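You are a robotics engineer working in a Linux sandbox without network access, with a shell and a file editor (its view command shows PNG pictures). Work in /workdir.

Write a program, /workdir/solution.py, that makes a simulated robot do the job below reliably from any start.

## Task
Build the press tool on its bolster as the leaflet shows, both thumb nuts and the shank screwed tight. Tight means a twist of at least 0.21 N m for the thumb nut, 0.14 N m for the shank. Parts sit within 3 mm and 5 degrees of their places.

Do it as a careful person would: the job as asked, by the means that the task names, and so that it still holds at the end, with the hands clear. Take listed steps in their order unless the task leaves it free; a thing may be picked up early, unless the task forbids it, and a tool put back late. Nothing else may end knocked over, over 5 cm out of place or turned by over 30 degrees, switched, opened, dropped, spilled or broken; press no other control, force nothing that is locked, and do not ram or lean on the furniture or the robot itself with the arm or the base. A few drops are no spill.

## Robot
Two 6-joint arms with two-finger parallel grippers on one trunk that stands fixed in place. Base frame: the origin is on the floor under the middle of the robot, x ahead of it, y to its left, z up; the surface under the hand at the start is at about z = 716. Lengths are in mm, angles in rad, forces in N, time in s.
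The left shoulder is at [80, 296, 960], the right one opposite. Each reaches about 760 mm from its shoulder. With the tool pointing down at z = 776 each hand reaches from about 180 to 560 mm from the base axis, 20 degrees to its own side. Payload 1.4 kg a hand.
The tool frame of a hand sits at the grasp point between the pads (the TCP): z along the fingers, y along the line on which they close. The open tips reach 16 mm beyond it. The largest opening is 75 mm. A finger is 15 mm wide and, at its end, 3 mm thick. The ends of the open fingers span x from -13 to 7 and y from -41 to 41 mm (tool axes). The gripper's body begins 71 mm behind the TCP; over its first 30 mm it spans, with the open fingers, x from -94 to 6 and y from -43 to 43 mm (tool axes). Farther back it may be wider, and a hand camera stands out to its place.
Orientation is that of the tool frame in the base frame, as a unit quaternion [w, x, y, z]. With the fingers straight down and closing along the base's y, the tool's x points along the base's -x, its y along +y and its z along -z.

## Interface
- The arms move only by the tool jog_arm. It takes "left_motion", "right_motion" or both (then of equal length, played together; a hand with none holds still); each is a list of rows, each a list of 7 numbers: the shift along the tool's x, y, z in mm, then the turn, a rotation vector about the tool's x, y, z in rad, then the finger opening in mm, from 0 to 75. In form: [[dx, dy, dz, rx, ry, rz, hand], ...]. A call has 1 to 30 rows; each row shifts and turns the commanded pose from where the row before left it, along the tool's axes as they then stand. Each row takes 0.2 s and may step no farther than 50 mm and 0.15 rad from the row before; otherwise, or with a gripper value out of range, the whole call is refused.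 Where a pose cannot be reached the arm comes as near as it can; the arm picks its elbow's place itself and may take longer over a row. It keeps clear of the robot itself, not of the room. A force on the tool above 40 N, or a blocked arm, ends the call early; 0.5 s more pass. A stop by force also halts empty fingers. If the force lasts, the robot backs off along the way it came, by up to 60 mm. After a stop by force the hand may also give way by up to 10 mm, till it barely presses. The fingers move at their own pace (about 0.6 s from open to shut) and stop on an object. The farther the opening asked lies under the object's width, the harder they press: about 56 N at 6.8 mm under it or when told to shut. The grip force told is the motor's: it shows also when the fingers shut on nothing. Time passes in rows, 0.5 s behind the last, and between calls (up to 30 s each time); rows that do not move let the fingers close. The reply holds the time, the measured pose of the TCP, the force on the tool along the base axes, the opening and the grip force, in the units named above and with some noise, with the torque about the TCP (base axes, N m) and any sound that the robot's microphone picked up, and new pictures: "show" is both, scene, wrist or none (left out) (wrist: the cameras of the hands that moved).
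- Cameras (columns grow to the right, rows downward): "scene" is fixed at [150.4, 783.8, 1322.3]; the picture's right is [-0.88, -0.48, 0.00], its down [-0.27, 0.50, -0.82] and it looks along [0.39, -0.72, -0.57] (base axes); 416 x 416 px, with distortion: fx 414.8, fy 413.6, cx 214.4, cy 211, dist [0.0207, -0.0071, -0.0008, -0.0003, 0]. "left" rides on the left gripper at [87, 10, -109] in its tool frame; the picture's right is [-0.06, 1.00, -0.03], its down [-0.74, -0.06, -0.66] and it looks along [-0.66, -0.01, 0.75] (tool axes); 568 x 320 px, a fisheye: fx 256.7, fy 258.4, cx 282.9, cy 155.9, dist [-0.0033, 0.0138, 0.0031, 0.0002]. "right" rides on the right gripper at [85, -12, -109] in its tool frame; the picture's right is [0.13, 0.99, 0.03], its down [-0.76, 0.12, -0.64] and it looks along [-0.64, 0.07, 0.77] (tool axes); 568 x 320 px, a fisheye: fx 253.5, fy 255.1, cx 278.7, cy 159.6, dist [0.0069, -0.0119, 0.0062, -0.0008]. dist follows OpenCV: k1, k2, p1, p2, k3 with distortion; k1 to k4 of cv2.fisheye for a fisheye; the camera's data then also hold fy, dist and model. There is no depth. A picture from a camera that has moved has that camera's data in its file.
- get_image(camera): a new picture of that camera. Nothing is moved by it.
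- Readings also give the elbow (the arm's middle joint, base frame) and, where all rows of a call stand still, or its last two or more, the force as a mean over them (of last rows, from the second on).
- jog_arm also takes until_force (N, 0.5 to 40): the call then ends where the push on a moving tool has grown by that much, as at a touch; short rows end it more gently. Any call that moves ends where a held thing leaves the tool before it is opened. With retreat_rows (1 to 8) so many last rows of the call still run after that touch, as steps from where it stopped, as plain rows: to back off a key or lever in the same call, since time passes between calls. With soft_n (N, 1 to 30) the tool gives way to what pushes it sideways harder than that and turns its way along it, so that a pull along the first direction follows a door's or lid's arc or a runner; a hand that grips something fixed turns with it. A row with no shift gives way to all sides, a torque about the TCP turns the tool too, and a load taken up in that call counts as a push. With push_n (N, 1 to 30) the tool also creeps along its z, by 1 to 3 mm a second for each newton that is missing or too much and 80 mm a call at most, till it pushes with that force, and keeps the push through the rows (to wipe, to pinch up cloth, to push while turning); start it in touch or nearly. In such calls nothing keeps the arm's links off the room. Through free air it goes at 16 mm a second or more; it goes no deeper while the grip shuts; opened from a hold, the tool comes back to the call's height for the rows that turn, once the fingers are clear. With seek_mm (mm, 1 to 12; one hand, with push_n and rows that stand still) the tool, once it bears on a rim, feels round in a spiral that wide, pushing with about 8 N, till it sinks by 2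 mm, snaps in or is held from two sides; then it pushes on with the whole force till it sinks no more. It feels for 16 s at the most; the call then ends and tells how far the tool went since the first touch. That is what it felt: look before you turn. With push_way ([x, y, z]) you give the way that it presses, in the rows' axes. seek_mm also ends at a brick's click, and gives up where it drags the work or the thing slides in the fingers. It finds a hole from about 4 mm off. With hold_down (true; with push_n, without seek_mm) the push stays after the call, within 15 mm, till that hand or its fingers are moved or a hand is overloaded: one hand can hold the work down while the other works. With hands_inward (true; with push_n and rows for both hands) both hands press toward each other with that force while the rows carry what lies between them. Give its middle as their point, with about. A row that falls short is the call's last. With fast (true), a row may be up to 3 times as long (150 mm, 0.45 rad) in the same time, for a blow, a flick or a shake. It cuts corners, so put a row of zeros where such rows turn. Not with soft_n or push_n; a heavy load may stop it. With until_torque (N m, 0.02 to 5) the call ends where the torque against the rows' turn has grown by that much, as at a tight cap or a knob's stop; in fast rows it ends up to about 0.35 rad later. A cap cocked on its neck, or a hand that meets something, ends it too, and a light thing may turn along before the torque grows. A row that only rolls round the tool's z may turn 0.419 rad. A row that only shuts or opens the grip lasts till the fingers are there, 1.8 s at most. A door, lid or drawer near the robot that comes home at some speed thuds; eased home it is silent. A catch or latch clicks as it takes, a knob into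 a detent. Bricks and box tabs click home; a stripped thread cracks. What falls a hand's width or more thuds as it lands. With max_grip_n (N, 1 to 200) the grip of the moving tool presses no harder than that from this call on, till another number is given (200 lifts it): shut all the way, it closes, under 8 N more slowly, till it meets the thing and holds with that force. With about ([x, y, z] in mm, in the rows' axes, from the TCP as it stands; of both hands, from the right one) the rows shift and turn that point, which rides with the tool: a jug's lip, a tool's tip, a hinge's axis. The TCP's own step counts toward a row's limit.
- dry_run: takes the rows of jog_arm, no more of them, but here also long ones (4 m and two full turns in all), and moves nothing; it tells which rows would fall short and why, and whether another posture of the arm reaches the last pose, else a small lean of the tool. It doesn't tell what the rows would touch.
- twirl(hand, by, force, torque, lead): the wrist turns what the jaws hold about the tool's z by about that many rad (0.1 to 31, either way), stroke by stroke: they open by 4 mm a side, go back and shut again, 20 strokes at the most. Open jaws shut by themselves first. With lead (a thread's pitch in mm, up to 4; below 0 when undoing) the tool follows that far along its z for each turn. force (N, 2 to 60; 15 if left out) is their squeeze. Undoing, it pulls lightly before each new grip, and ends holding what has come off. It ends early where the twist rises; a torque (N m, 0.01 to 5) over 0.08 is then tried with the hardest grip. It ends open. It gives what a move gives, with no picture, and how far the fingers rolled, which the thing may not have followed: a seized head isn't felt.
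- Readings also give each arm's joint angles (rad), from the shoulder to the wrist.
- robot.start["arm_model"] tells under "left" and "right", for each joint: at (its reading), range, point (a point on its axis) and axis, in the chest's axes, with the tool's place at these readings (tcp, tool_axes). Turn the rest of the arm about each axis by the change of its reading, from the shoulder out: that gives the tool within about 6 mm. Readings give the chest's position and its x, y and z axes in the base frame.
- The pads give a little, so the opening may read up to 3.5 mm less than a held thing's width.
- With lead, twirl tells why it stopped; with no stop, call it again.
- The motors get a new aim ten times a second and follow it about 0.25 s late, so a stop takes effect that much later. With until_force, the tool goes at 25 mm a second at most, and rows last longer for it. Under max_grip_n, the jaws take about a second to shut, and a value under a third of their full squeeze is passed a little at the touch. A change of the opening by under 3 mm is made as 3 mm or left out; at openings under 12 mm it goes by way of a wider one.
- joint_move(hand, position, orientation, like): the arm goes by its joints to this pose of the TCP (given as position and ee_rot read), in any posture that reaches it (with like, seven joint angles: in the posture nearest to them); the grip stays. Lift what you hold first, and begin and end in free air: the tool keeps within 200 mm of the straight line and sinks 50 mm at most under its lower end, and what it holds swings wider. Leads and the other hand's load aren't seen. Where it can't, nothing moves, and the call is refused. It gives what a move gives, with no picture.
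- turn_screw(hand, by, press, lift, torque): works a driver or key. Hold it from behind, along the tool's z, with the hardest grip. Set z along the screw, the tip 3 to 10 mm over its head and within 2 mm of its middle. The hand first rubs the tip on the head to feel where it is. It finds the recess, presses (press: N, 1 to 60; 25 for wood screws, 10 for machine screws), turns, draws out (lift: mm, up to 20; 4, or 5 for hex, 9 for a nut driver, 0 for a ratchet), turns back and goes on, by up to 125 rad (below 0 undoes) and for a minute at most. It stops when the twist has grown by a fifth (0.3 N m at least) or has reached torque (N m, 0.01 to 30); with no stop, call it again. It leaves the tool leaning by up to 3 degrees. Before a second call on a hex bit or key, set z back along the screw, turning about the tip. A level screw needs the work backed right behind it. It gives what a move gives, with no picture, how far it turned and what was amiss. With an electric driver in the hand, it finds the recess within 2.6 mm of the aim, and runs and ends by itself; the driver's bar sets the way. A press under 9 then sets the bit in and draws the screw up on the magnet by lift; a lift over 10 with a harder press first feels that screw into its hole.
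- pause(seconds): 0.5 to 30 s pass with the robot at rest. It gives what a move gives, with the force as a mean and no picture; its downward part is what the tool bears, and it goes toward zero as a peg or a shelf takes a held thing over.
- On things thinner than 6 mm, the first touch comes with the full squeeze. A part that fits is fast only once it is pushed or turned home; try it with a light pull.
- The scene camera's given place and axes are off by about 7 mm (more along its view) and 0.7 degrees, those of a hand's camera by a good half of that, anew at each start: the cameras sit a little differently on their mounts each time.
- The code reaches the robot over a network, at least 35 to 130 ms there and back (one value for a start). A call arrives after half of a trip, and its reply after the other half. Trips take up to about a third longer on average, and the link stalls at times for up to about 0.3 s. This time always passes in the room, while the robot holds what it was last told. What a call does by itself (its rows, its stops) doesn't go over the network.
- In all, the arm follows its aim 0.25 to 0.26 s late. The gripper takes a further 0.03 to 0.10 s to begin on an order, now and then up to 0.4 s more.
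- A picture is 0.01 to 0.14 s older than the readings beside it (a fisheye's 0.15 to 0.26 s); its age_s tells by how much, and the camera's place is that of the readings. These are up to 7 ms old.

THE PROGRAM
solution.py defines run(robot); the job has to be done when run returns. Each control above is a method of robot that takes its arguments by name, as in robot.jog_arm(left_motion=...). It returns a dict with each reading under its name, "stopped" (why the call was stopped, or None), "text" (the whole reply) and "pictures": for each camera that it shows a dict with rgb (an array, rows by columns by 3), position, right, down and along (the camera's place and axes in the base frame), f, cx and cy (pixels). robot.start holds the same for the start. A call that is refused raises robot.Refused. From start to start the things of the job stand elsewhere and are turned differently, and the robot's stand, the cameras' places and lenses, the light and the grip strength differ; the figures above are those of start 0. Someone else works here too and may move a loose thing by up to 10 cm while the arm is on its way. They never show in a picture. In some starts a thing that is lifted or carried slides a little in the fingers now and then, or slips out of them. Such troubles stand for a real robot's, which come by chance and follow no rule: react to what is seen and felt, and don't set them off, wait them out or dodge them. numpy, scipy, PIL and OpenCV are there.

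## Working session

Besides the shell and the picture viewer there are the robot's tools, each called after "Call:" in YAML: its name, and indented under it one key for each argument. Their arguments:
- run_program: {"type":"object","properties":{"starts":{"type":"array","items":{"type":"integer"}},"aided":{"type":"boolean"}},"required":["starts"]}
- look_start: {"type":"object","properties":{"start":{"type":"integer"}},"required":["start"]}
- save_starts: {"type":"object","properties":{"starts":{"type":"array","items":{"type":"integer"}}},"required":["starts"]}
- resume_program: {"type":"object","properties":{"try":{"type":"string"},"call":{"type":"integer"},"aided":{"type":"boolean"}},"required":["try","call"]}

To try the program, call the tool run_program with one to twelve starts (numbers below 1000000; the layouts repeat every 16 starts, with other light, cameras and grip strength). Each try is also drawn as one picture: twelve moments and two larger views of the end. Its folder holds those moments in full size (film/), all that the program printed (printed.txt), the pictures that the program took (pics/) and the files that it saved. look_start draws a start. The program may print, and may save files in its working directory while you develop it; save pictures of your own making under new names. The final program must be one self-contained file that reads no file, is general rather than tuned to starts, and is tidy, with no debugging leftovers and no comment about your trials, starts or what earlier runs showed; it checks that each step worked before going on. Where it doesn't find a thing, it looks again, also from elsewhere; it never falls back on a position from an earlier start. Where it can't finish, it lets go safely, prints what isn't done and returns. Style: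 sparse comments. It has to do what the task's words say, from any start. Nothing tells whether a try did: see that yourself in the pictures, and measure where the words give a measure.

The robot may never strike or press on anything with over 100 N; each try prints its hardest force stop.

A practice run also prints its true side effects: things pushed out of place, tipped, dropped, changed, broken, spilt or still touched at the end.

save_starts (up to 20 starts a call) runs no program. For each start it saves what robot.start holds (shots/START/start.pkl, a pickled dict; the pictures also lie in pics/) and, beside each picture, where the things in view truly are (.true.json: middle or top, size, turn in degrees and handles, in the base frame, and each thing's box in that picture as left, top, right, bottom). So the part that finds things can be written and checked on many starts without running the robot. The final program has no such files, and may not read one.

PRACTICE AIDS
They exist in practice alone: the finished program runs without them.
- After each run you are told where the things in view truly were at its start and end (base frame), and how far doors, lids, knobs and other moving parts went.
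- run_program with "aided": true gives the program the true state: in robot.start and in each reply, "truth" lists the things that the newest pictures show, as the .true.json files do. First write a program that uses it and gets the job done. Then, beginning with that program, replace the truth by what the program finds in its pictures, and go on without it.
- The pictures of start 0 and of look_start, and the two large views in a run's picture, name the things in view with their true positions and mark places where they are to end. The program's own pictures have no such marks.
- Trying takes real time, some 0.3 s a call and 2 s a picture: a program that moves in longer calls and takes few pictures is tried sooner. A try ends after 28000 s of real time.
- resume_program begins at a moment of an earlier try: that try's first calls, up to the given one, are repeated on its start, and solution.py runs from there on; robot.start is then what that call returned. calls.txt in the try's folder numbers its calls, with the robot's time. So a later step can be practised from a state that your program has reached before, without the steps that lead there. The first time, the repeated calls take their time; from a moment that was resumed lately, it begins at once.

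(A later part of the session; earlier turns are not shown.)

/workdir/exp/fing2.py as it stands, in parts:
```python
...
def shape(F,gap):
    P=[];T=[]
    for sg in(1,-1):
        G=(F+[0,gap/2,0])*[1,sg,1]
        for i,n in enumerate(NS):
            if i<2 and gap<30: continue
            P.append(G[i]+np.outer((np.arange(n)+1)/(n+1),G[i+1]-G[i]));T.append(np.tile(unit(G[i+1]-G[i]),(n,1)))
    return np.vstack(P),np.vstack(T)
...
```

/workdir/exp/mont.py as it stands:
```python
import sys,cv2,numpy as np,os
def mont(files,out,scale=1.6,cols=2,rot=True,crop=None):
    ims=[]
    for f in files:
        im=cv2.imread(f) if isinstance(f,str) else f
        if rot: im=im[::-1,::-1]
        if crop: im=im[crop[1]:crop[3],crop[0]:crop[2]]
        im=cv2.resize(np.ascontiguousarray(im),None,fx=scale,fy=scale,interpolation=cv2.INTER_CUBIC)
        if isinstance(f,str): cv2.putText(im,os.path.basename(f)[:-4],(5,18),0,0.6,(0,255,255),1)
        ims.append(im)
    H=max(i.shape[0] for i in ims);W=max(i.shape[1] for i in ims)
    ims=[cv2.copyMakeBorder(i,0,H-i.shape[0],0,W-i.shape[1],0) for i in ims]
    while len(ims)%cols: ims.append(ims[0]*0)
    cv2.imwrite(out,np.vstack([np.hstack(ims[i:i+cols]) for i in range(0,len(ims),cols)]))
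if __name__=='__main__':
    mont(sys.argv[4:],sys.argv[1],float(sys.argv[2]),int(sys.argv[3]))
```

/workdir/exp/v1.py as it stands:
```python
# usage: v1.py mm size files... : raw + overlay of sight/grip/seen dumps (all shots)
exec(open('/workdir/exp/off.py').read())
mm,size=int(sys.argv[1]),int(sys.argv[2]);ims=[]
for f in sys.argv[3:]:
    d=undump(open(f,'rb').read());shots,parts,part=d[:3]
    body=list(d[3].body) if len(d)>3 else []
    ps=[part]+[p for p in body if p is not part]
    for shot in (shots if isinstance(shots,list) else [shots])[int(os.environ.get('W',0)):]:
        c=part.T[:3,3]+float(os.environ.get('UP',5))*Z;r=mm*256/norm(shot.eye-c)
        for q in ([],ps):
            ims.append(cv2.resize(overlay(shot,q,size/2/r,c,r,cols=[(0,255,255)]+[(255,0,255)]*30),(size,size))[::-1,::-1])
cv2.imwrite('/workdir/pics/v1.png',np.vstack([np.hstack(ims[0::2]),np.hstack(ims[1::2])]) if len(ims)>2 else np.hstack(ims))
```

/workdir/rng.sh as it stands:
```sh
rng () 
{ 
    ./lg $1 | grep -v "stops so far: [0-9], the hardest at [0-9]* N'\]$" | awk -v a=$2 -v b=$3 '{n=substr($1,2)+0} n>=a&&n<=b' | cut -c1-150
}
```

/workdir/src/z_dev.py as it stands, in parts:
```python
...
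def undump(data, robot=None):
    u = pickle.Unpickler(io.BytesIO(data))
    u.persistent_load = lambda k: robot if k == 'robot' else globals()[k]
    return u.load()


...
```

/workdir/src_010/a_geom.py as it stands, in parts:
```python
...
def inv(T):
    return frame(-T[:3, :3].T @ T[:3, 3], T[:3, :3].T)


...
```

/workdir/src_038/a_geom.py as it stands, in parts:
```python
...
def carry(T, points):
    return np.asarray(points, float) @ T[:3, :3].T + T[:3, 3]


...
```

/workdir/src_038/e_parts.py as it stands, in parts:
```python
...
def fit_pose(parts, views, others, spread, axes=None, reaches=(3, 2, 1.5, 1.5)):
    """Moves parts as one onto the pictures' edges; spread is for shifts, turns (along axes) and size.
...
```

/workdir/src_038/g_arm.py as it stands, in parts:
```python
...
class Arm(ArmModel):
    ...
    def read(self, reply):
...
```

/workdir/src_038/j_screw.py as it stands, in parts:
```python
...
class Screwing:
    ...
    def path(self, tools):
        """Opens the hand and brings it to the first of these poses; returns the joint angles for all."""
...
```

View /workdir/pics/v1.png

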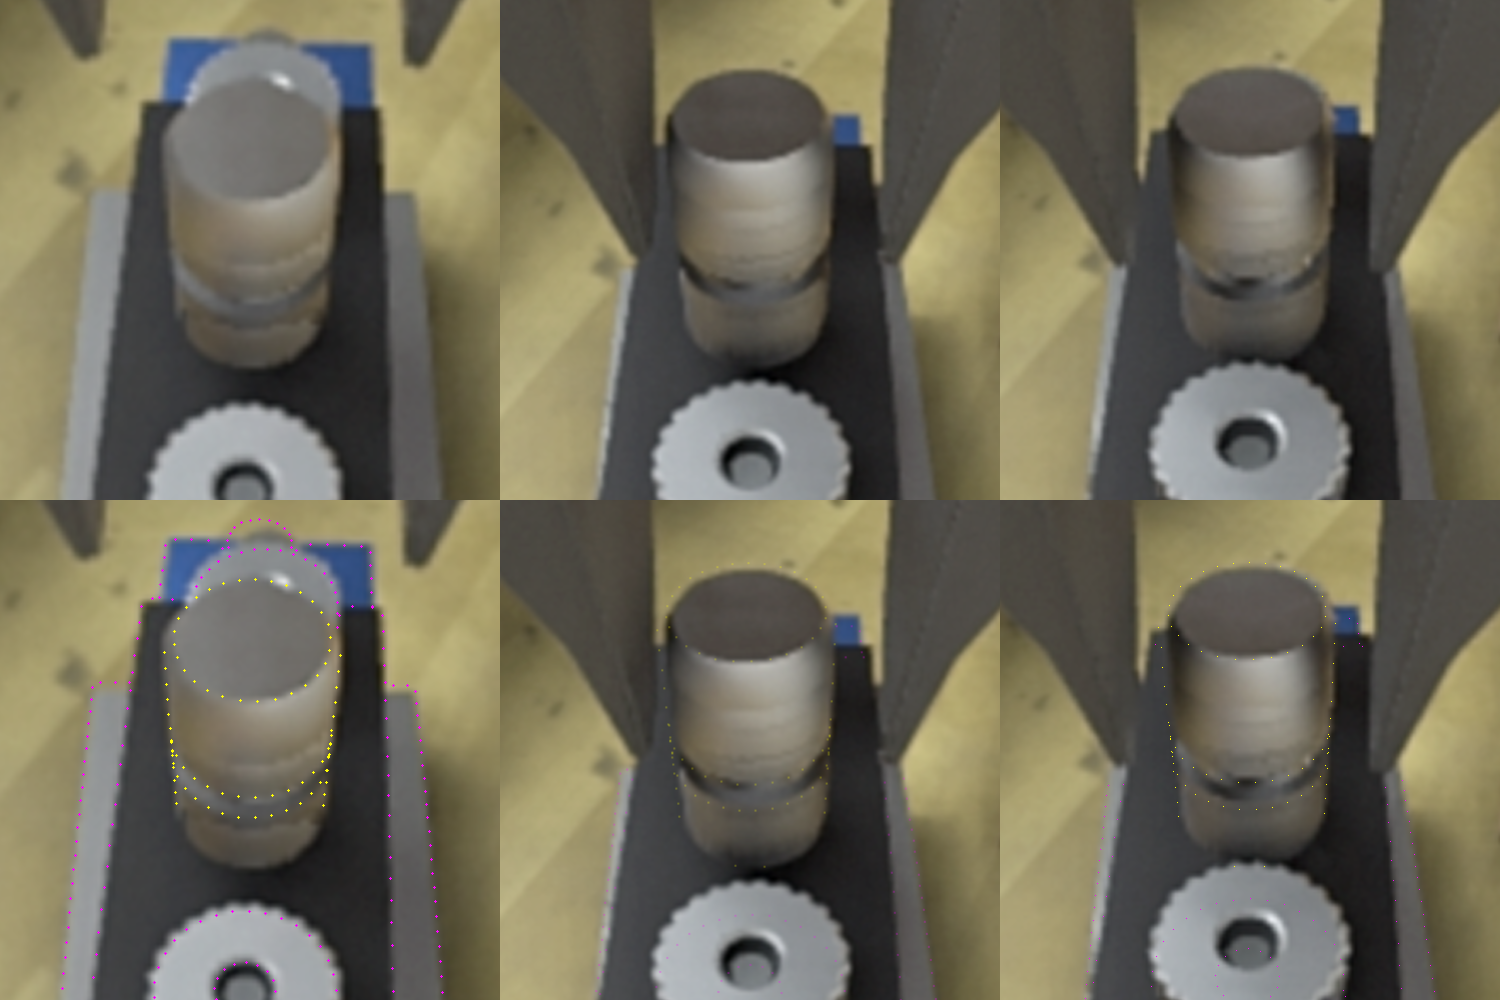

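```bash
cd /workdir/exp && export OMP_NUM_THREADS=1 && cat > t80.py <<'E'
exec(open('/workdir/exp/off.py').read())
import glob
for f in sorted(glob.glob('/workdir/runs/038_start245/*_seen.pkl')):
    n=int(os.path.basename(f)[:4])
    if not 1460<n<1800: continue
    shots,parts,part,seat=undump(open(f,'rb').read())
    bol=[p for p in parts if p.name=='bolster'][0]
    up=[p for p in parts if p.name in('punch plate','head plate','thumb nut')]
    up.sort(key=lambda p:p.name!='punch plate')
    k=[1,1,1,1e3,1e3,1e3]
    def rel(p):
        M=inv(bol.T)@p.T; return np.r_[M[:3,3],M[:2,2]*1e3]
    print(n,len(shots),'eye',carry(inv(bol.T),shots[0].eye),'pp',rel(up[0]),'hp',rel(seat.body[0]),'shank',rel(part))
    x,s=fit_pose(up,shots,parts,[1,1,2,.03,.03,.02],reaches=(5,4,3,2,1.5,1.5))
    print('    up',rel(up[0]),round(s,2),end='')
    x,s=fit_pose([part],shots,parts,[4,4,4,.04,.04,.0],reaches=(5,4,3,2,1.5,1.5))
    print('    shank',rel(part),'top',carry(inv(bol.T)@part.T,part.shape.height*Z),round(s,2))
E
python t80.py
```

```text
1465 2 eye [ -0.2   49.64 315.44] pp [-1.62  0.88 68.61 -2.31  1.18] hp [-1.69  1.41 92.16 -1.    2.41] shank [ -1.48   1.63 100.03  -1.08   3.6 ]
    up [-1.12  0.43 69.22 -2.63 13.14] 0.77    shank [ -1.08   1.26 100.07 -10.52  12.2 ] top [ -1.63   1.9  152.52] 0.77
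1473 1 eye [-103.03    3.14  276.11] pp [-1.77  0.86 68.58 -2.35  1.27] hp [-1.84  1.39 92.13 -1.04  2.5 ] shank [ -1.9    1.72 100.07  -0.84   3.95]
    up [-1.87  0.46 69.24 -1.62 12.28] 0.88    shank [ -2.39   1.55 100.47   3.54   9.23] top [ -2.2    2.03 152.92] 0.87
1511 1 eye [-98.37   0.48 228.24] pp [-3.11  0.87 68.71 -2.46  1.25] hp [-3.18  1.4  92.26 -1.14  2.49] shank [ -3.03   1.81 101.67  -1.39   3.15]
    up [ -1.66   0.57  69.79 -15.68   9.78] 0.49    shank [ 0.56  1.33 97.87  6.97  6.61] top [  0.92   1.68 150.33] 0.79
1546 1 eye [-103.95    2.6   228.97] pp [-4.09  0.93 68.83 -2.54  1.3 ] hp [-4.17  1.46 92.38 -1.24  2.54] shank [ -4.07   1.46 100.24  -1.25   2.61]
    up [ -2.55   0.66  69.93 -13.92   8.27] 0.49    shank [-0.1   1.22 96.29  6.15  9.94] top [  0.22   1.74 148.74] 0.85
1569 1 eye [-105.33    1.29  229.27] pp [-5.04  0.81 68.84 -2.73  1.31] hp [-5.12  1.34 92.39 -1.42  2.54] shank [-5.01  0.82 98.78 -1.4   1.84]
    up [ -3.23   0.55  70.08 -21.8    4.53] 0.49    shank [-1.02  1.08 94.8   4.65  4.54] top [ -0.77   1.32 147.26] 0.86
1592 1 eye [-107.42    1.55  228.63] pp [-5.92  0.73 68.87 -2.87  1.34] hp [-6.    1.26 92.42 -1.55  2.57] shank [-5.92  1.39 98.36 -1.02  3.3 ]
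    up [ -4.15   0.55  70.02 -19.32   2.64] 0.52    shank [-1.64  1.03 94.72  2.46  0.56] top [ -1.51   1.05 147.17] 0.87
1627 1 eye [-106.25    3.05  227.48] pp [-5.98  0.79 68.94 -2.83  1.32] hp [-6.06  1.32 92.49 -1.51  2.55] shank [-5.84  1.51 98.46 -1.49  2.6 ]
    up [ -4.53   0.71  69.6  -11.96   3.53] 0.48    shank [-1.81  1.26 94.72  3.97 -3.99] top [ -1.6    1.06 147.18] 0.87
1658 1 eye [-108.1     4.02  227.94] pp [-6.88  0.75 68.95 -3.    1.31] hp [-6.96  1.28 92.5  -1.68  2.53] shank [-6.71  1.34 98.49 -1.29  2.94]
    up [ -5.25   0.61  69.87 -16.6    4.1 ] 0.48    shank [-2.75  1.33 94.9   2.97 -6.  ] top [ -2.6    1.02 147.36] 0.85
1661 1 eye [-109.94    2.1   264.08] pp [-7.    0.72 69.   -3.06  1.29] hp [-7.08  1.25 92.55 -1.73  2.51] shank [-6.68  1.13 99.02 -1.43  2.93]
    up [ -5.8    0.27  70.11 -29.61  13.09] 0.53    shank [-3.61  1.49 95.22 -4.73 -5.63] top [ -3.86   1.19 147.68] 0.87
1692 1 eye [-105.95    0.98  227.24] pp [-7.06  0.69 69.04 -3.06  1.28] hp [-7.14  1.22 92.59 -1.73  2.5 ] shank [-7.14  0.62 98.38 -1.54  1.7 ]
    up [ -5.52   0.56  69.96 -16.12   1.97] 0.47    shank [-2.88  1.08 94.79  1.75  0.36] top [ -2.79   1.1  147.25] 0.82
1729 1 eye [-107.78    4.58  227.4 ] pp [-7.06  0.8  69.11 -3.05  1.34] hp [-7.14  1.33 92.66 -1.73  2.57] shank [-6.98  0.93 98.67 -1.61  1.49]
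    up [-7.31  0.74 68.77 12.72  1.12] 0.42    shank [-2.84  1.26 94.9   1.46 -3.09] top [ -2.76   1.1  147.36] 0.87
1766 1 eye [-108.17    5.67  227.91] pp [-7.07  0.84 69.15 -3.05  1.33] hp [-7.16  1.37 92.7  -1.73  2.56] shank [-7.22  1.6  97.97 -1.95  2.64]
    up [-6.66  0.67 69.02  5.81  4.44] 0.48    shank [-2.92  1.32 94.89  2.32 -1.88] top [ -2.8    1.22 147.34] 0.91
1791 1 eye [-107.62    4.34  227.43] pp [-7.1   0.81 69.17 -3.04  1.36] hp [-7.18  1.34 92.72 -1.72  2.58] shank [-7.34  1.07 98.16 -2.25  2.57]
    up [ -5.64   0.55  69.83 -11.34   6.62] 0.44    shank [-3.05  1.39 95.05  4.42 -4.7 ] top [ -2.82   1.14 147.51] 0.82
1794 1 eye [-109.41    3.69  266.3 ] pp [-7.11  0.8  69.24 -3.06  1.34] hp [-7.2   1.33 92.79 -1.73  2.56] shank [-6.94  1.45 99.24 -1.24  3.2 ]
    up [ -5.47   0.3   70.36 -24.48  12.32] 0.51    shank [-3.95  1.2  95.17  1.02  5.49] top [ -3.9    1.49 147.63] 0.83
```

```bash
cd /workdir && ls runs/038_start245/film; python -c "
import cv2,glob
f=sorted(glob.glob('runs/038_start245/film/*'))
for x in f[-3:]: print(x,cv2.imread(x).shape)
"
```

```text
00_0s.png
01_76s.png
02_205s.png
03_406s.png
04_765s.png
05_1047s.png
06_1288s.png
07_1766s.png
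08_2413s.png
09_2967s.png
10_3465s.png
11_3996s.png
runs/038_start245/film/09_2967s.png (400, 640, 3)
runs/038_start245/film/10_3465s.png (400, 640, 3)
runs/038_start245/film/11_3996s.png (400, 640, 3)
```

```bash
cd /workdir/exp && export OMP_NUM_THREADS=1 && grep -n "def overlay" -A22 off.py; UP=-15 python v1.py 85 800 ../runs/038_start245/1511_seen.pkl
```

```text
42:def overlay(v,parts,k=3,centre=None,r=60,cols=None,size=None):
43-    im=cv2.resize(u8(v.rgb,0.8),None,fx=k,fy=k,interpolation=cv2.INTER_CUBIC)
44-    for i,p in enumerate(parts):
45-        for u in (v.pixels(p.outline(v,parts)[0])+.5)*k-.5:
46-            if np.isfinite(u).all(): cv2.circle(im,(int(round(u[0])),int(round(u[1]))),0 if k<4 else 1,(0,255,255) if cols is None else cols[i],-1)
47-    if centre is not None:
48-        c=(v.pixels(centre)+.5)*k;im=cv2.getRectSubPix(im,(int(2*r*k),int(2*r*k)),(round(c[0])+.5,round(c[1])+.5))
49-    return im
50-def crops(shots,p,n=4,mm=45,size=260,parts=()):
51-    p=np.array(p,float);out=[]
52-    for v in nearest_views(shots,p,n):
53-        r=mm*256/norm(v.eye-p);out.append(cv2.resize(overlay(v,list(parts),size/2/r,p,r),(size,size)))
54-    return out
55-def renew(parts,size):
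56-    shapes={n:Shape(k,size) for n,k in KINDS.items()}
57-    for p in parts:
58-        p.shape=shapes[p.name];p.put(p.T)
59-def fit_dims(name,size,cases,reaches=(3,2,1.5,1.5,1.5),pose_sd=(2,2,1,.006,.006,.03),fixed=()):
60-    """cases: list of (views, part, others): each has its own 6-dof pose; dims shared; + edge bias px"""
61-    kind=KINDS[name];slots=[]
62-    for fi,field in enumerate(('blocks','rounds','bores')):
63-        arr=np.array(getattr(kind,field),float)
64-        for i,r in enumerate(arr):
```

View /workdir/pics/v1.png

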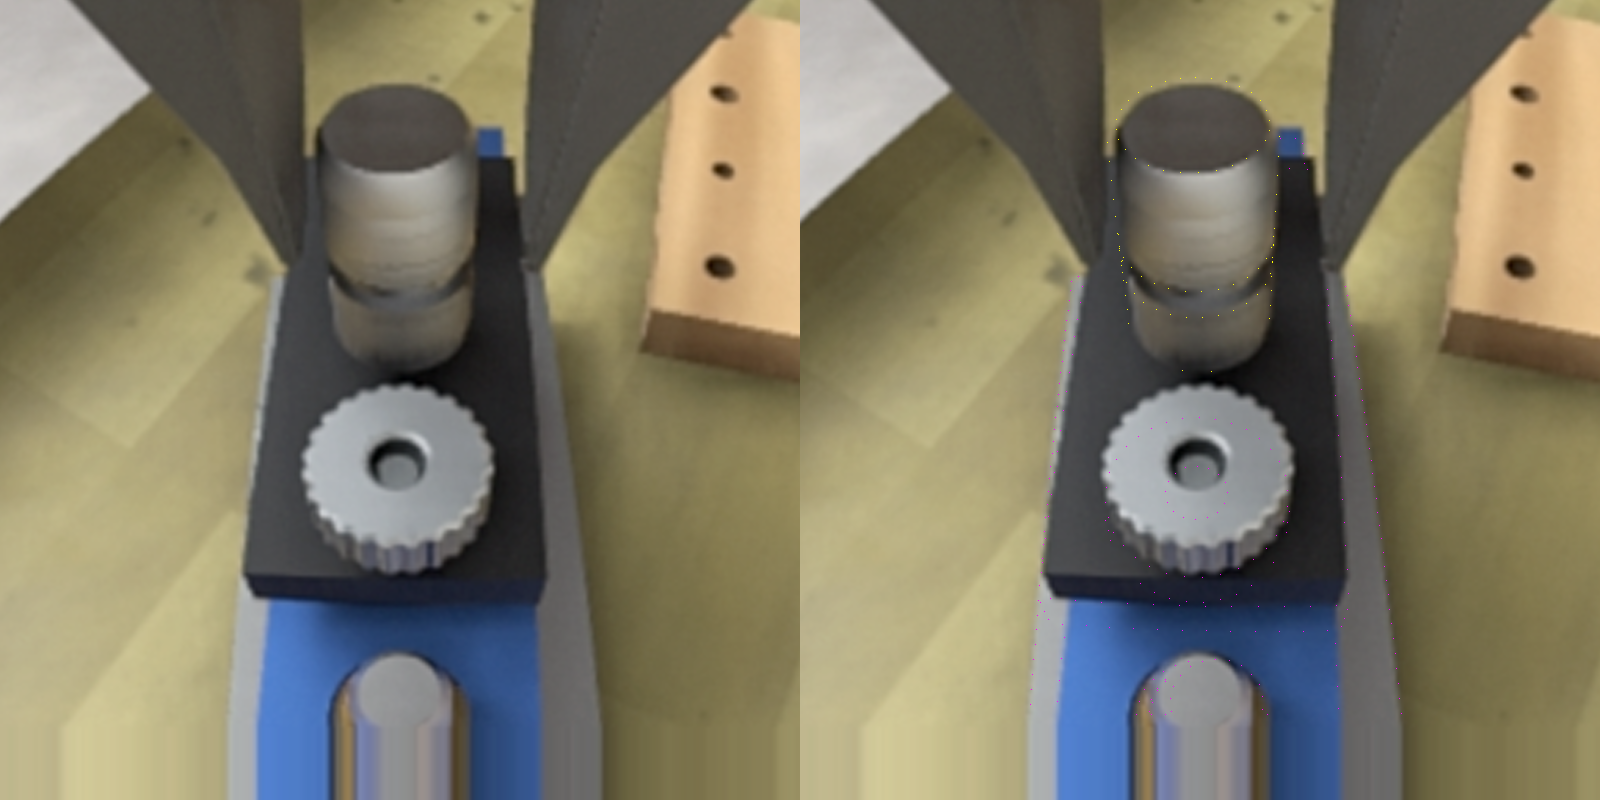

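```bash
cd /workdir; grep -n "TROUBLE\|PLAN\|SEEN\|GRIP\|SEARCH\|PECK\|confirm\|SURVEY\|DRAG" runs/038_start240/log.txt | cut -d: -f2- | cut -c1-150 | head -120
```

```text
[75 99] SURVEY 0.93 []
[75 99] PLAN dowel [540.1 247.9  30.8]
[78 136]   confirm [0.  0.  0.4] 0.71 0.28
[83 145] GRIP dowel -1.24 [-0.3 -0.9 -0.7]
[103 171] PECK dowel 0 [0. 0.] [ 0.3  0.6 -1.6] [-0.1  0.6] -2.40
[117 191] SEEN dowel 0.02 0.00 10.10 1.28 0.31 [0.3 0.1 0.2] 0.67
[117 191] PLAN dowel [546.6 296.   30.8]
[122 204]   confirm [-0.   0.1  2.2] 0.81 0.14
[129 215] GRIP dowel -1.24 [-0.5  1.   0.3]
[155 249] PECK dowel 0 [0. 0.] [-0.1  0.4 -2. ] [-0.5  0.7] -2.44
[167 266] SEEN dowel 0.00 -0.50 8.05 1.29 0.32 [ 0.3 -0.1 -0.6] 0.57
[167 266] PLAN die plate [ 324.7 -245.3    6.5]
[180 283]   confirm [-0.   0.  -0.6] 0.94 0.77
[187 295] GRIP die plate -0.38 [ 1.9  0.4 -0.2]
[223 336] PECK die plate 0 [0. 0.] [-0.3  0.7 -0.9] [-2.3 -2.6] -4.42
[239 353] SEEN die plate 0.00 0.00 137.27 25.99 0.48 [ 0.3  0.  -0. ] 0.79
[239 353] PLAN spacer [303.8  27.9   4.7]
[244 366]   confirm [0. 0. 0.] 0.62 0.37
[254 380] GRIP spacer -1.32 [-0.8  1.5 -0. ]
[281 414] PECK spacer 0 [0. 0.] [-1.1  0.7 -6.8] [-0.6  0.8] -6.81
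[287 419] SEEN spacer 0.00 -0.50 22.98 8.67 0.39 [-0.6  0.1 -0.9] 0.68
[287 419] PLAN spacer [497.2 198.4   4.7]
[292 432]   confirm [0.4 0.7 0. ] 0.78 0.56
[300 445] GRIP spacer -1.32 [-0.2  1.1 -0.2]
[324 477] PECK spacer 0 [0. 0.] [-0.3  0.2 -4.7] [-0.1  0.8] -4.80
[330 482] SEEN spacer 0.00 -0.50 32.91 14.28 0.47 [-0.2  0.2 -0.5] 0.77
[330 482] PLAN stripper plate [576.1   1.    4.7]
[345 503]   confirm [-6.7 -8.  -3.4] 0.30 0.25
[345 503] TROUBLE the stripper plate is not where it was 
[374 546] SEARCH stripper plate [569.3  -7.    0. ] 7 [(array([576.1,   1.2,   4.7]), np.float64(0.9999999999999998))]
[374 546] PLAN stripper plate [576.1   1.2   4.7]
[387 563]   confirm [-7.6 -1.5 -5.7] 0.38 0.29
[387 563] TROUBLE the stripper plate is not where it was 
[414 608] SEARCH stripper plate [568.5  -0.3   0. ] 7 [(array([576. ,   1.2,   4.7]), np.float64(0.9999999999999993))]
[414 608] PLAN stripper plate [576.    1.2   4.7]
[426 624]   confirm [-3.9 -7.3 -9.7] 0.35 0.28
[426 624] TROUBLE the stripper plate is not where it was 
[451 665] SEARCH stripper plate [572.1  -6.    0. ] 7 [(array([576.1,   1.1,   4.7]), np.float64(0.9999999999999996))]
[451 665] PLAN stripper plate [576.1   1.1   4.7]
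[463 681]   confirm [-0.4 -5.9 37.7] 0.26 0.35
[463 681] TROUBLE the stripper plate is not where it was 
[488 721] SEARCH stripper plate [575.7  -4.7   0. ] 7 [(array([576.1,   1.2,   4.7]), np.float64(0.9999999999999996))]
[488 721] PLAN stripper plate [576.1   1.2   4.7]
[500 737]   confirm [ 0.3 -5.8 23.8] 0.27 0.31
[500 737] TROUBLE the stripper plate is not where it was 
[525 778] SEARCH stripper plate [576.4  -4.6   0. ] 7 [(array([576.1,   1.2,   4.7]), np.float64(0.9999999999999992))]
[525 778] PLAN stripper plate [576.1   1.2   4.7]
[537 793]   confirm [-0.7 -6.  12. ] 0.29 0.34
[552 814] GRIP stripper plate -44.78 [3.7 2.4 5.6]
[555 819] TROUBLE the stripper plate is not where it was 
[580 858] SEARCH stripper plate [575.4  -4.8   0. ] 7 [(array([576.1,   4.2,   4.7]), np.float64(0.9999999999999994))]
[580 858] PLAN stripper plate [576.1   4.2   4.7]
[593 875]   confirm [-0.  -0.  -1.5] 0.94 0.74
[610 900] GRIP stripper plate -0.88 [ 0.3  0.4 -0.7]
[642 936] PECK stripper plate 0 [0. 0.] [-0.9  0.7 -1.2] [-0.9 -4.5] -6.47
[652 946] SEEN stripper plate 0.00 0.00 233.46 72.51 0.65 [-0.1 -0.1 -0.1] 0.93
[652 946] PLAN pillar [552.9 344.2  50.4]
[657 959]   confirm [-0.1 -0.  -0.1] 0.77 0.15
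[670 976] GRIP pillar -0.84 [-0.1 -0.  -0.3]
[699 1014] PECK pillar 0 [0. 0.] [-0.2  0.1 -7.9] [-0.   0.6] -5.86
[709 1024] SEEN pillar 0.00 1.50 15.32 8.12 0.49 [-0.2  0.1  1.6] 0.81
[709 1024] PLAN pillar [559.1 392.3  50.4]
[714 1035]   confirm [-0.1  0.1  3.1] 0.82 0.16
[723 1048] GRIP pillar -0.84 [-0.8  1.  -0.6]
[756 1090] PECK pillar 0 [0. 0.] [-1.9  0.3  0.4] [-2.4 -0.4] -0.26
[767 1102] PECK pillar 1 [0. 0.] [-0.6  0.5 -9.1] [0.1 1.4] -6.38
[777 1112] SEEN pillar 0.00 0.00 13.85 8.52 0.40 [0.  0.2 0. ] 0.65
[777 1112] PLAN spring [382.1 348.2  20.1]
[784 1124]   confirm [1.4 0.6 0. ] 0.93 0.61
[788 1131] GRIP spring -0.99 [-0.1 -0.2  0.3]
[810 1161] PECK spring 0 [0. 0.] [-2.   1.5 -5.9] [-1.2  1.8] -5.83
[824 1181] SEEN spring 0.00 -1.00 34.62 32.72 0.54 [ 0.  -0.5 -1.2] 0.67
[824 1181] PLAN spring [709.3 330.9  20.1]
[833 1198]   confirm [-2.9 -4.2  0. ] 0.47 0.22
[842 1212] GRIP spring -0.69 [-1.1  2.3 -0.9]
[868 1245] PECK spring 0 [0. 0.] [-1.2  2.  -7.9] [-1.   1.9] -7.50
[881 1263] SEEN spring 0.58 1.00 37.33 27.67 0.53 [-0.6  0.   1.3] 0.73
[881 1263] PLAN bush [355.6 145.1  11.2]
[890 1280]   confirm [-1.9  0.   0. ] 0.05 0.02
[890 1280] TROUBLE the bush is not where it was 
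[915 1318] SEARCH bush [353.7 145.1   0. ] 7 [(array([455.5, 401.5,  11.2]), np.float64(1.0)), (array([300.6, 104.5,  11.2]), np.float64(0.99999999999
[915 1318] PLAN bush [300.6 104.5  11.2]
[924 1340]   confirm [0.1 0.2 0. ] 0.70 0.45
[932 1350] GRIP bush -0.88 [-0.1  0.4  0.9]
[951 1371] PECK bush 0 [0. 0.] [-0.9 -0.4 -5.4] [-0.4 -2.5] -4.49
[958 1379] SEEN bush 0.00 0.00 85.97 50.07 0.44 [0.2 0.2 0.1] 0.73
[958 1379] PLAN bush [455.5 401.5  11.2]
[965 1392]   confirm [-0.7 -0.1  0. ] 0.61 0.53
[981 1412] GRIP bush -1.18 [ 0.9 -0.   0.2]
[1003 1438] PECK bush 0 [0. 0.] [-1.8  2.1 -8.5] [0.9 5.2] -9.08
[1011 1448] SEEN bush 0.00 -1.00 74.80 43.66 0.44 [-0.3  0.6 -1.1] 0.49
[1011 1448] PLAN punch plate [ 578.4 -280.6   22.4]
[1027 1468]   confirm [ 0. -0. -0.] 0.91 0.71
[1032 1475] GRIP punch plate -0.38 [-0.5  0.2 -0.7]
[1059 1510] PECK punch plate 0 [0. 0.] [ -2.   -1.1 -10.1] [-0.5 -1.1] -8.40
[1077 1531] PECK punch plate 1 [0. 0.] [-0.4  1.3  0.6] [-0.3  1.1] 0.32
[1088 1546] PECK punch plate 2 [0. 0.] [-0.7  0.9  1.3] [-1.1  1.1] 1.46
[1096 1555] PECK punch plate 3 [ 0.  -0.2] [0.  1.4 1.4] [0.2 1. ] 1.47
[1118 1583] PECK punch plate 5 [0. 0.] [-0.9  0.3 -4.5] [-0.9  0.3] -3.95
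[1127 1593] PECK punch plate 6 [ 0.  -0.2] [-0.1  1.5  0.6] [0.1 1.4] 0.84
[1136 1604] PECK punch plate 7 [ 0.  -0.2] [-0.2  1.2  0.8] [-0.3  1.2] 1.35
[1153 1628] PECK punch plate 9 [0. 0.] [-1.2 -0.4 -3.8] [-1.3 -0.5] -3.26
[1163 1641] PECK punch plate 10 [ 0.  -0.2] [-0.1  1.2  0.9] [0.6 1.3] 2.31
[1187 1671] PECK punch plate 12 [0. 0.] [-3.2 -2.1 -9.3] [-1.  -2.2] -7.48
[1197 1684] PECK punch plate 13 [ 0.  -0.2] [-0.9  0.9  0.5] [-1.1  0.3] 0.16
[1204 1691] PECK punch plate 14 [ 0.  -0.2] [ 0.5 -0.4  0.5] [-0.2  0.2] 0.54
[1223 1714] PECK punch plate 15 [ 0.  -0.2] [0.3 1.7 0.6] [1.9 1.8] 1.04
[1230 1724] TROUBLE the punch plate does not go in 
[1258 1761] PECK punch plate 0 [0. 0.] [-1.   0.8 -1.9] [0. 3.] -2.69
[1278 1785] PECK punch plate 2 [0. 0.] [-1.6  0.3 -2.4] [-1.6  0.4] -2.39
[1295 1806] PECK punch plate 4 [0. 0.] [-0.6  0.3 -2.4] [2.  4.9] -2.44
[1324 1839] PECK punch plate 6 [0. 0.] [-1.4  0.4 -2.4] [1.9 1.3] -2.68
[1338 1856] PECK punch plate 8 [0. 0.] [-1.3  0.6 -2.5] [-1.3  0.6] -2.27
[1365 1888] PECK punch plate 10 [0. 0.] [-0.2  0.8 -1.5] [1.2 0. ] -2.51
[1391 1921] PECK punch plate 12 [0. 0.] [-0.7  1.3  1.2] [-1.1  1.6] 1.98
[1403 1936] PECK punch plate 13 [0. 0.] [0.4 1.9 1.5] [0.4 1.8] 2.76
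[1411 1944] PECK punch plate 14 [0. 0.] [1.7 3.2 1.9] [2.7 2.4] 2.37
[1422 1956] PECK punch plate 15 [0. 0.] [0.3 2.4 2.2] [0.3 2.3] 2.63
[1440 1979] PECK punch plate 16 [0. 0.] [2.  3.4 2.1] [2.3 3.8] 2.81
[1440 1979] TROUBLE the punch plate does not go in 
```

```bash
cd /workdir && . ./rng.sh; rng 038_start240 1040 1130 | grep -v "cand\|trim\|align\|look\|route" | cut -c1-130; ls runs/038_start240/*sight.pkl | sed 's/.*\///' | awk -F_ '$1>1040 && $1<1140' | tr '\n' ' '; cd exp; export OMP_NUM_THREADS=1; UP=0 python v1.py 110 760 ../runs/038_start240/1088_sight.pkl
```

```text
[1042 1489] slide 0.00 -1 -147.05
[1042 1489] track [0 0] 0 [0.2 -0.1 -0.6 -3.1 0.1 1.3] 0.68
[1042 1489] SIGHT [4.3 9.1 68.2] [22.4 -21.4 9.6]
[1042 1489] reach 0 [0.5 -4.8 -32.4] [-0.8 0.7 -0.6] 16.42
[1043 1492] reach 1 [1 -1.6 -2.6] [-0.2 -0.1 -0.1] 1.65
[1045 1495] reach 2 [-0.6 -0.9 -7.8] [-0.4 0.6 0.1] 4.01
[1046 1497] reach 3 [0 -0.6 -1.9] [0.2 -0.1 0.1] 1.00
[1048 1497] track [0 0] 0 [-0.2 0.1 0.6 -1.3 -0.8 0.1] 0.52
[1048 1497] SIGHT [2.2 1.8 37.6] [5.7 -11.4 -4]
[1048 1497] reach 0 [-0.9 -0.6 -2.2] [0.1 0.2 1] 2.49
[1050 1501] reach 1 [-0.9 -0.8 -5.3] [0 0.4 0.5] 2.87
[1052 1503] reach 2 [-1.5 -1.3 -6] [-0.2 0.6 -0.1] 4.36
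[1054 1505] reach 3 [-1.8 -0.6 -7.6] [-0.1 0.6 -0.6] 4.48
[1056 1508] reach 4 [-0.4 0.3 -1.2] [0.4 -0.3 1.2] 1.70
[1059 1510] track [0 0] 0 [-0.2 0 0.2 -2.9 0.3 1.3] 0.75
[1059 1510] SIGHT [-0.5 -1.1 20] [-20.1 25.2 0.4]
[1059 1510] PECK punch plate 0 [0 0] [-2 -1.1 -10.1] [-0.5 -1.1] -8.40
[1059 1510] reach 0 [1.5 2 1] [1.5 -1.9 0] 2.76
[1061 1514] reach 1 [0.2 -1 -7.9] [-0.2 -0.2 -0.1] 3.99
[1062 1516] reach 2 [-0.9 -0.8 -4.6] [0.1 0.1 0.1] 2.36
[1064 1518] reach 3 [0 0.2 -0.2] [0.4 -0.3 -0.1] 0.51
[1066 1518] track [0 0] 60 [0.1 0 -0.4 -1.5 1.4 2.1] 0.54
[1066 1518] SIGHT [0.6 0.3 21.5] [-58.5 5.3 -6.5]
[1066 1518] reach 0 [0.7 0.8 -1.1] [3.6 -0.7 1.6] 4.61
[1068 1522] reach 1 [2.8 1.1 4.5] [0.5 -1.1 2] 6.48
[1070 1524] reach 2 [1 0.4 4.2] [0.3 -0.6 -1.1] 2.80
[1072 1527] reach 3 [1 0.6 3.8] [0.4 -0.5 0.1] 2.70
[1074 1529] reach 4 [-0.1 -0.3 0.5] [0.1 -0.1 -0.1] 0.60
[1077 1531] track [0 0] 0 [-0.1 0.1 0.1 -1.8 0.6 1.2] 0.56
[1077 1531] SIGHT [-0.3 1.1 15] [4.2 -1.4 -0.1]
[1077 1531] PECK punch plate 1 [0 0] [-0.4 1.3 0.6] [-0.3 1.1] 0.32
[1077 1531] reach 0 [0.3 -1 6] [0.2 -0.4 0] 3.06
[1079 1535] reach 1 [2.4 2.4 2.9] [0.3 -0.1 0.2] 2.27
[1080 1537] reach 2 [0 -0.4 1.7] [-0.3 0.5 0.1] 1.03
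[1082 1537] track [0 0] 0 [0 0.1 -0.1 -2 -0.3 1.2] 0.54
[1082 1537] SIGHT [1.3 1.7 20.2] [15 -18.3 0.5]
[1082 1537] reach 0 [-0.2 -0.8 0.2] [-0.5 0.6 -0.1] 1.86
[1083 1540] reach 1 [-0.3 -0.5 0.2] [-0.5 0.6 -0.3] 1.36
[1084 1542] reach 2 [0.6 0.2 0.7] [-0.2 0.3 0.2] 1.30
[1085 1544] reach 3 [0.5 0.1 0.6] [-0.3 0.4 0.2] 1.22
[1088 1546] track [0 0] 0 [0 0.1 0.2 0.1 3 -0.2] 0.54
[1088 1546] SIGHT [-1.1 1.1 15.9] [6.1 -10.5 1.6]
[1088 1546] PECK punch plate 2 [0 0] [-0.7 0.9 1.3] [-1.1 1.1] 1.46
[1088 1546] reach 0 [1.4 -1.1 5] [0.1 0.1 -0.1] 2.66
[1090 1550] reach 1 [0.4 0.5 0.6] [0 0.5 0.1] 0.67
[1091 1550] !! coarse 0.00 [0 0 0]
[1092 1550] track [0 0] 0 [0.1 0.1 -0.1 -0.8 -0.9 0.7] 0.51
[1092 1550] SIGHT [1.2 -0.6 20.4] [8.3 -11 -6.1]
[1092 1550] reach 0 [-0.2 1.3 0.1] [-0.1 0.2 1.5] 3.10
[1093 1553] reach 1 [-0.4 -0.4 -0.9] [-0.5 0.2 -0.1] 1.22
[1095 1555] !! coarse 0.00 [0 0 0]
[1096 1555] track [0 0] 0 [-0.1 0.1 0.1 -0.4 3 -0.3] 0.53
[1096 1555] SIGHT [0.2 1 15.7] [9.7 -4.9 3.1]
[1096 1555] PECK punch plate 3 [0 -0.2] [0 1.4 1.4] [0.2 1] 1.47
[1096 1555] reach 0 [-0.1 -1.1 5.2] [-0.1 -0.2 -0.2] 2.67
[1098 1559] reach 1 [-1.1 -1.3 -10] [-1.1 1.1 -0.2] 5.31
[1099 1561] reach 2 [-0.4 -0.3 -9.6] [-1 0.9 0.1] 5.00
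[1100 1563] !! held up [-5.2 10 9.6 9.1] [1 4 2.9 1.9]
[1102 1564] !! coarse 0.00 [0 0 0]
[1103 1564] slide 0.15 -1 -138.33
[1103 1564] track [0 0] 0 [0.1 0 -0.2 -1 2.2 1.2] 0.52
[1103 1564] SIGHT [5.8 7 54.6] [40.1 -48.3 -2.2]
[1103 1564] reach 0 [-2.3 -3.9 -18.7] [-1.8 2.2 0.1] 10.05
[1104 1568] reach 1 [0.1 -1.1 -2.8] [-0.6 0.6 -0.1] 1.73
[1106 1570] reach 2 [0.7 -0.6 -1] [-0.4 0.3 -0.1] 0.84
[1107 1570] !! coarse 0.00 [0 0 0]
[1108 1570] track [0 0] 0 [0.1 0.1 0.1 -0.3 2.5 0.3] 0.50
[1108 1570] SIGHT [1.1 1.6 36.7] [12.2 -13.3 -0.3]
[1108 1570] reach 0 [0.1 -0.6 -1.3] [-0.3 0.3 0.1] 1.32
[1110 1574] reach 1 [-0.4 -1.1 1.4] [-0.1 0.3 0.1] 2.37
[1112 1576] reach 2 [0.7 0.1 1.9] [0.2 0.1 0.2] 1.52
[1114 1579] reach 3 [-0.5 -0.3 -0.3] [0.1 0.6 -0.6] 1.46
[1115 1581] reach 4 [-0.3 -0.4 -0.4] [0.1 0.6 -0.7] 1.33
[1118 1583] track [0 0] 0 [0 0.1 0 -1.5 -0.3 0.5] 0.50
[1118 1583] SIGHT [-0.9 0.3 25.7] [-4 -3.9 5.6]
[1118 1583] PECK punch plate 5 [0 0] [-0.9 0.3 -4.5] [-0.9 0.3] -3.95
[1118 1583] reach 0 [3 1.3 -4.8] [0.6 -0.3 -0.4] 2.98
[1120 1586] reach 1 [0.7 0.9 1.5] [0.5 -0.6 0] 1.23
[1121 1586] !! coarse 0.00 [0 0 0]
[1122 1586] track [0 0] 0 [0 0.1 0 -0.9 0.1 0.1] 0.52
[1122 1586] SIGHT [0.3 -0.6 19.4] [-2.6 9.3 -4.8]
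[1122 1586] reach 0 [0.6 1.2 1] [0.5 -1 1.2] 3.14
[1123 1590] reach 1 [0.7 0.5 0.6] [0.3 -0.9 -1.1] 2.21
[1124 1592] reach 2 [0 -0.2 0.3] [0.1 -0.8 0.9] 1.25
[1127 1593] track [-1 0] -12 [0.9 0.1 0.1 0.2 10.7 0] 0.54
[1127 1593] SIGHT [0.1 1.4 15.5] [5.7 7.9 -0.7]
[1127 1593] PECK punch plate 6 [0 -0.2] [-0.1 1.5 0.6] [0.1 1.4] 0.84
[1127 1593] reach 0 [0 -1.5 5.4] [0.1 -0.9 0] 2.97
[1129 1597] reach 1 [0.9 -0.7 0] [0.2 -0.4 -0.3] 0.79
[1130 1597] !! coarse 0.00 [0 0 0]
1042_sight.pkl 1048_sight.pkl 1059_sight.pkl 1066_sight.pkl 1077_sight.pkl 1082_sight.pkl 1088_sight.pkl 1092_sight.pkl 1096_sight.pkl 1103_sight.pkl 1108_sight.pkl 1118_sight.pkl 1122_sight.pkl 1127_sight.pkl 1131_sight.pkl 1136_sight.pkl 
```

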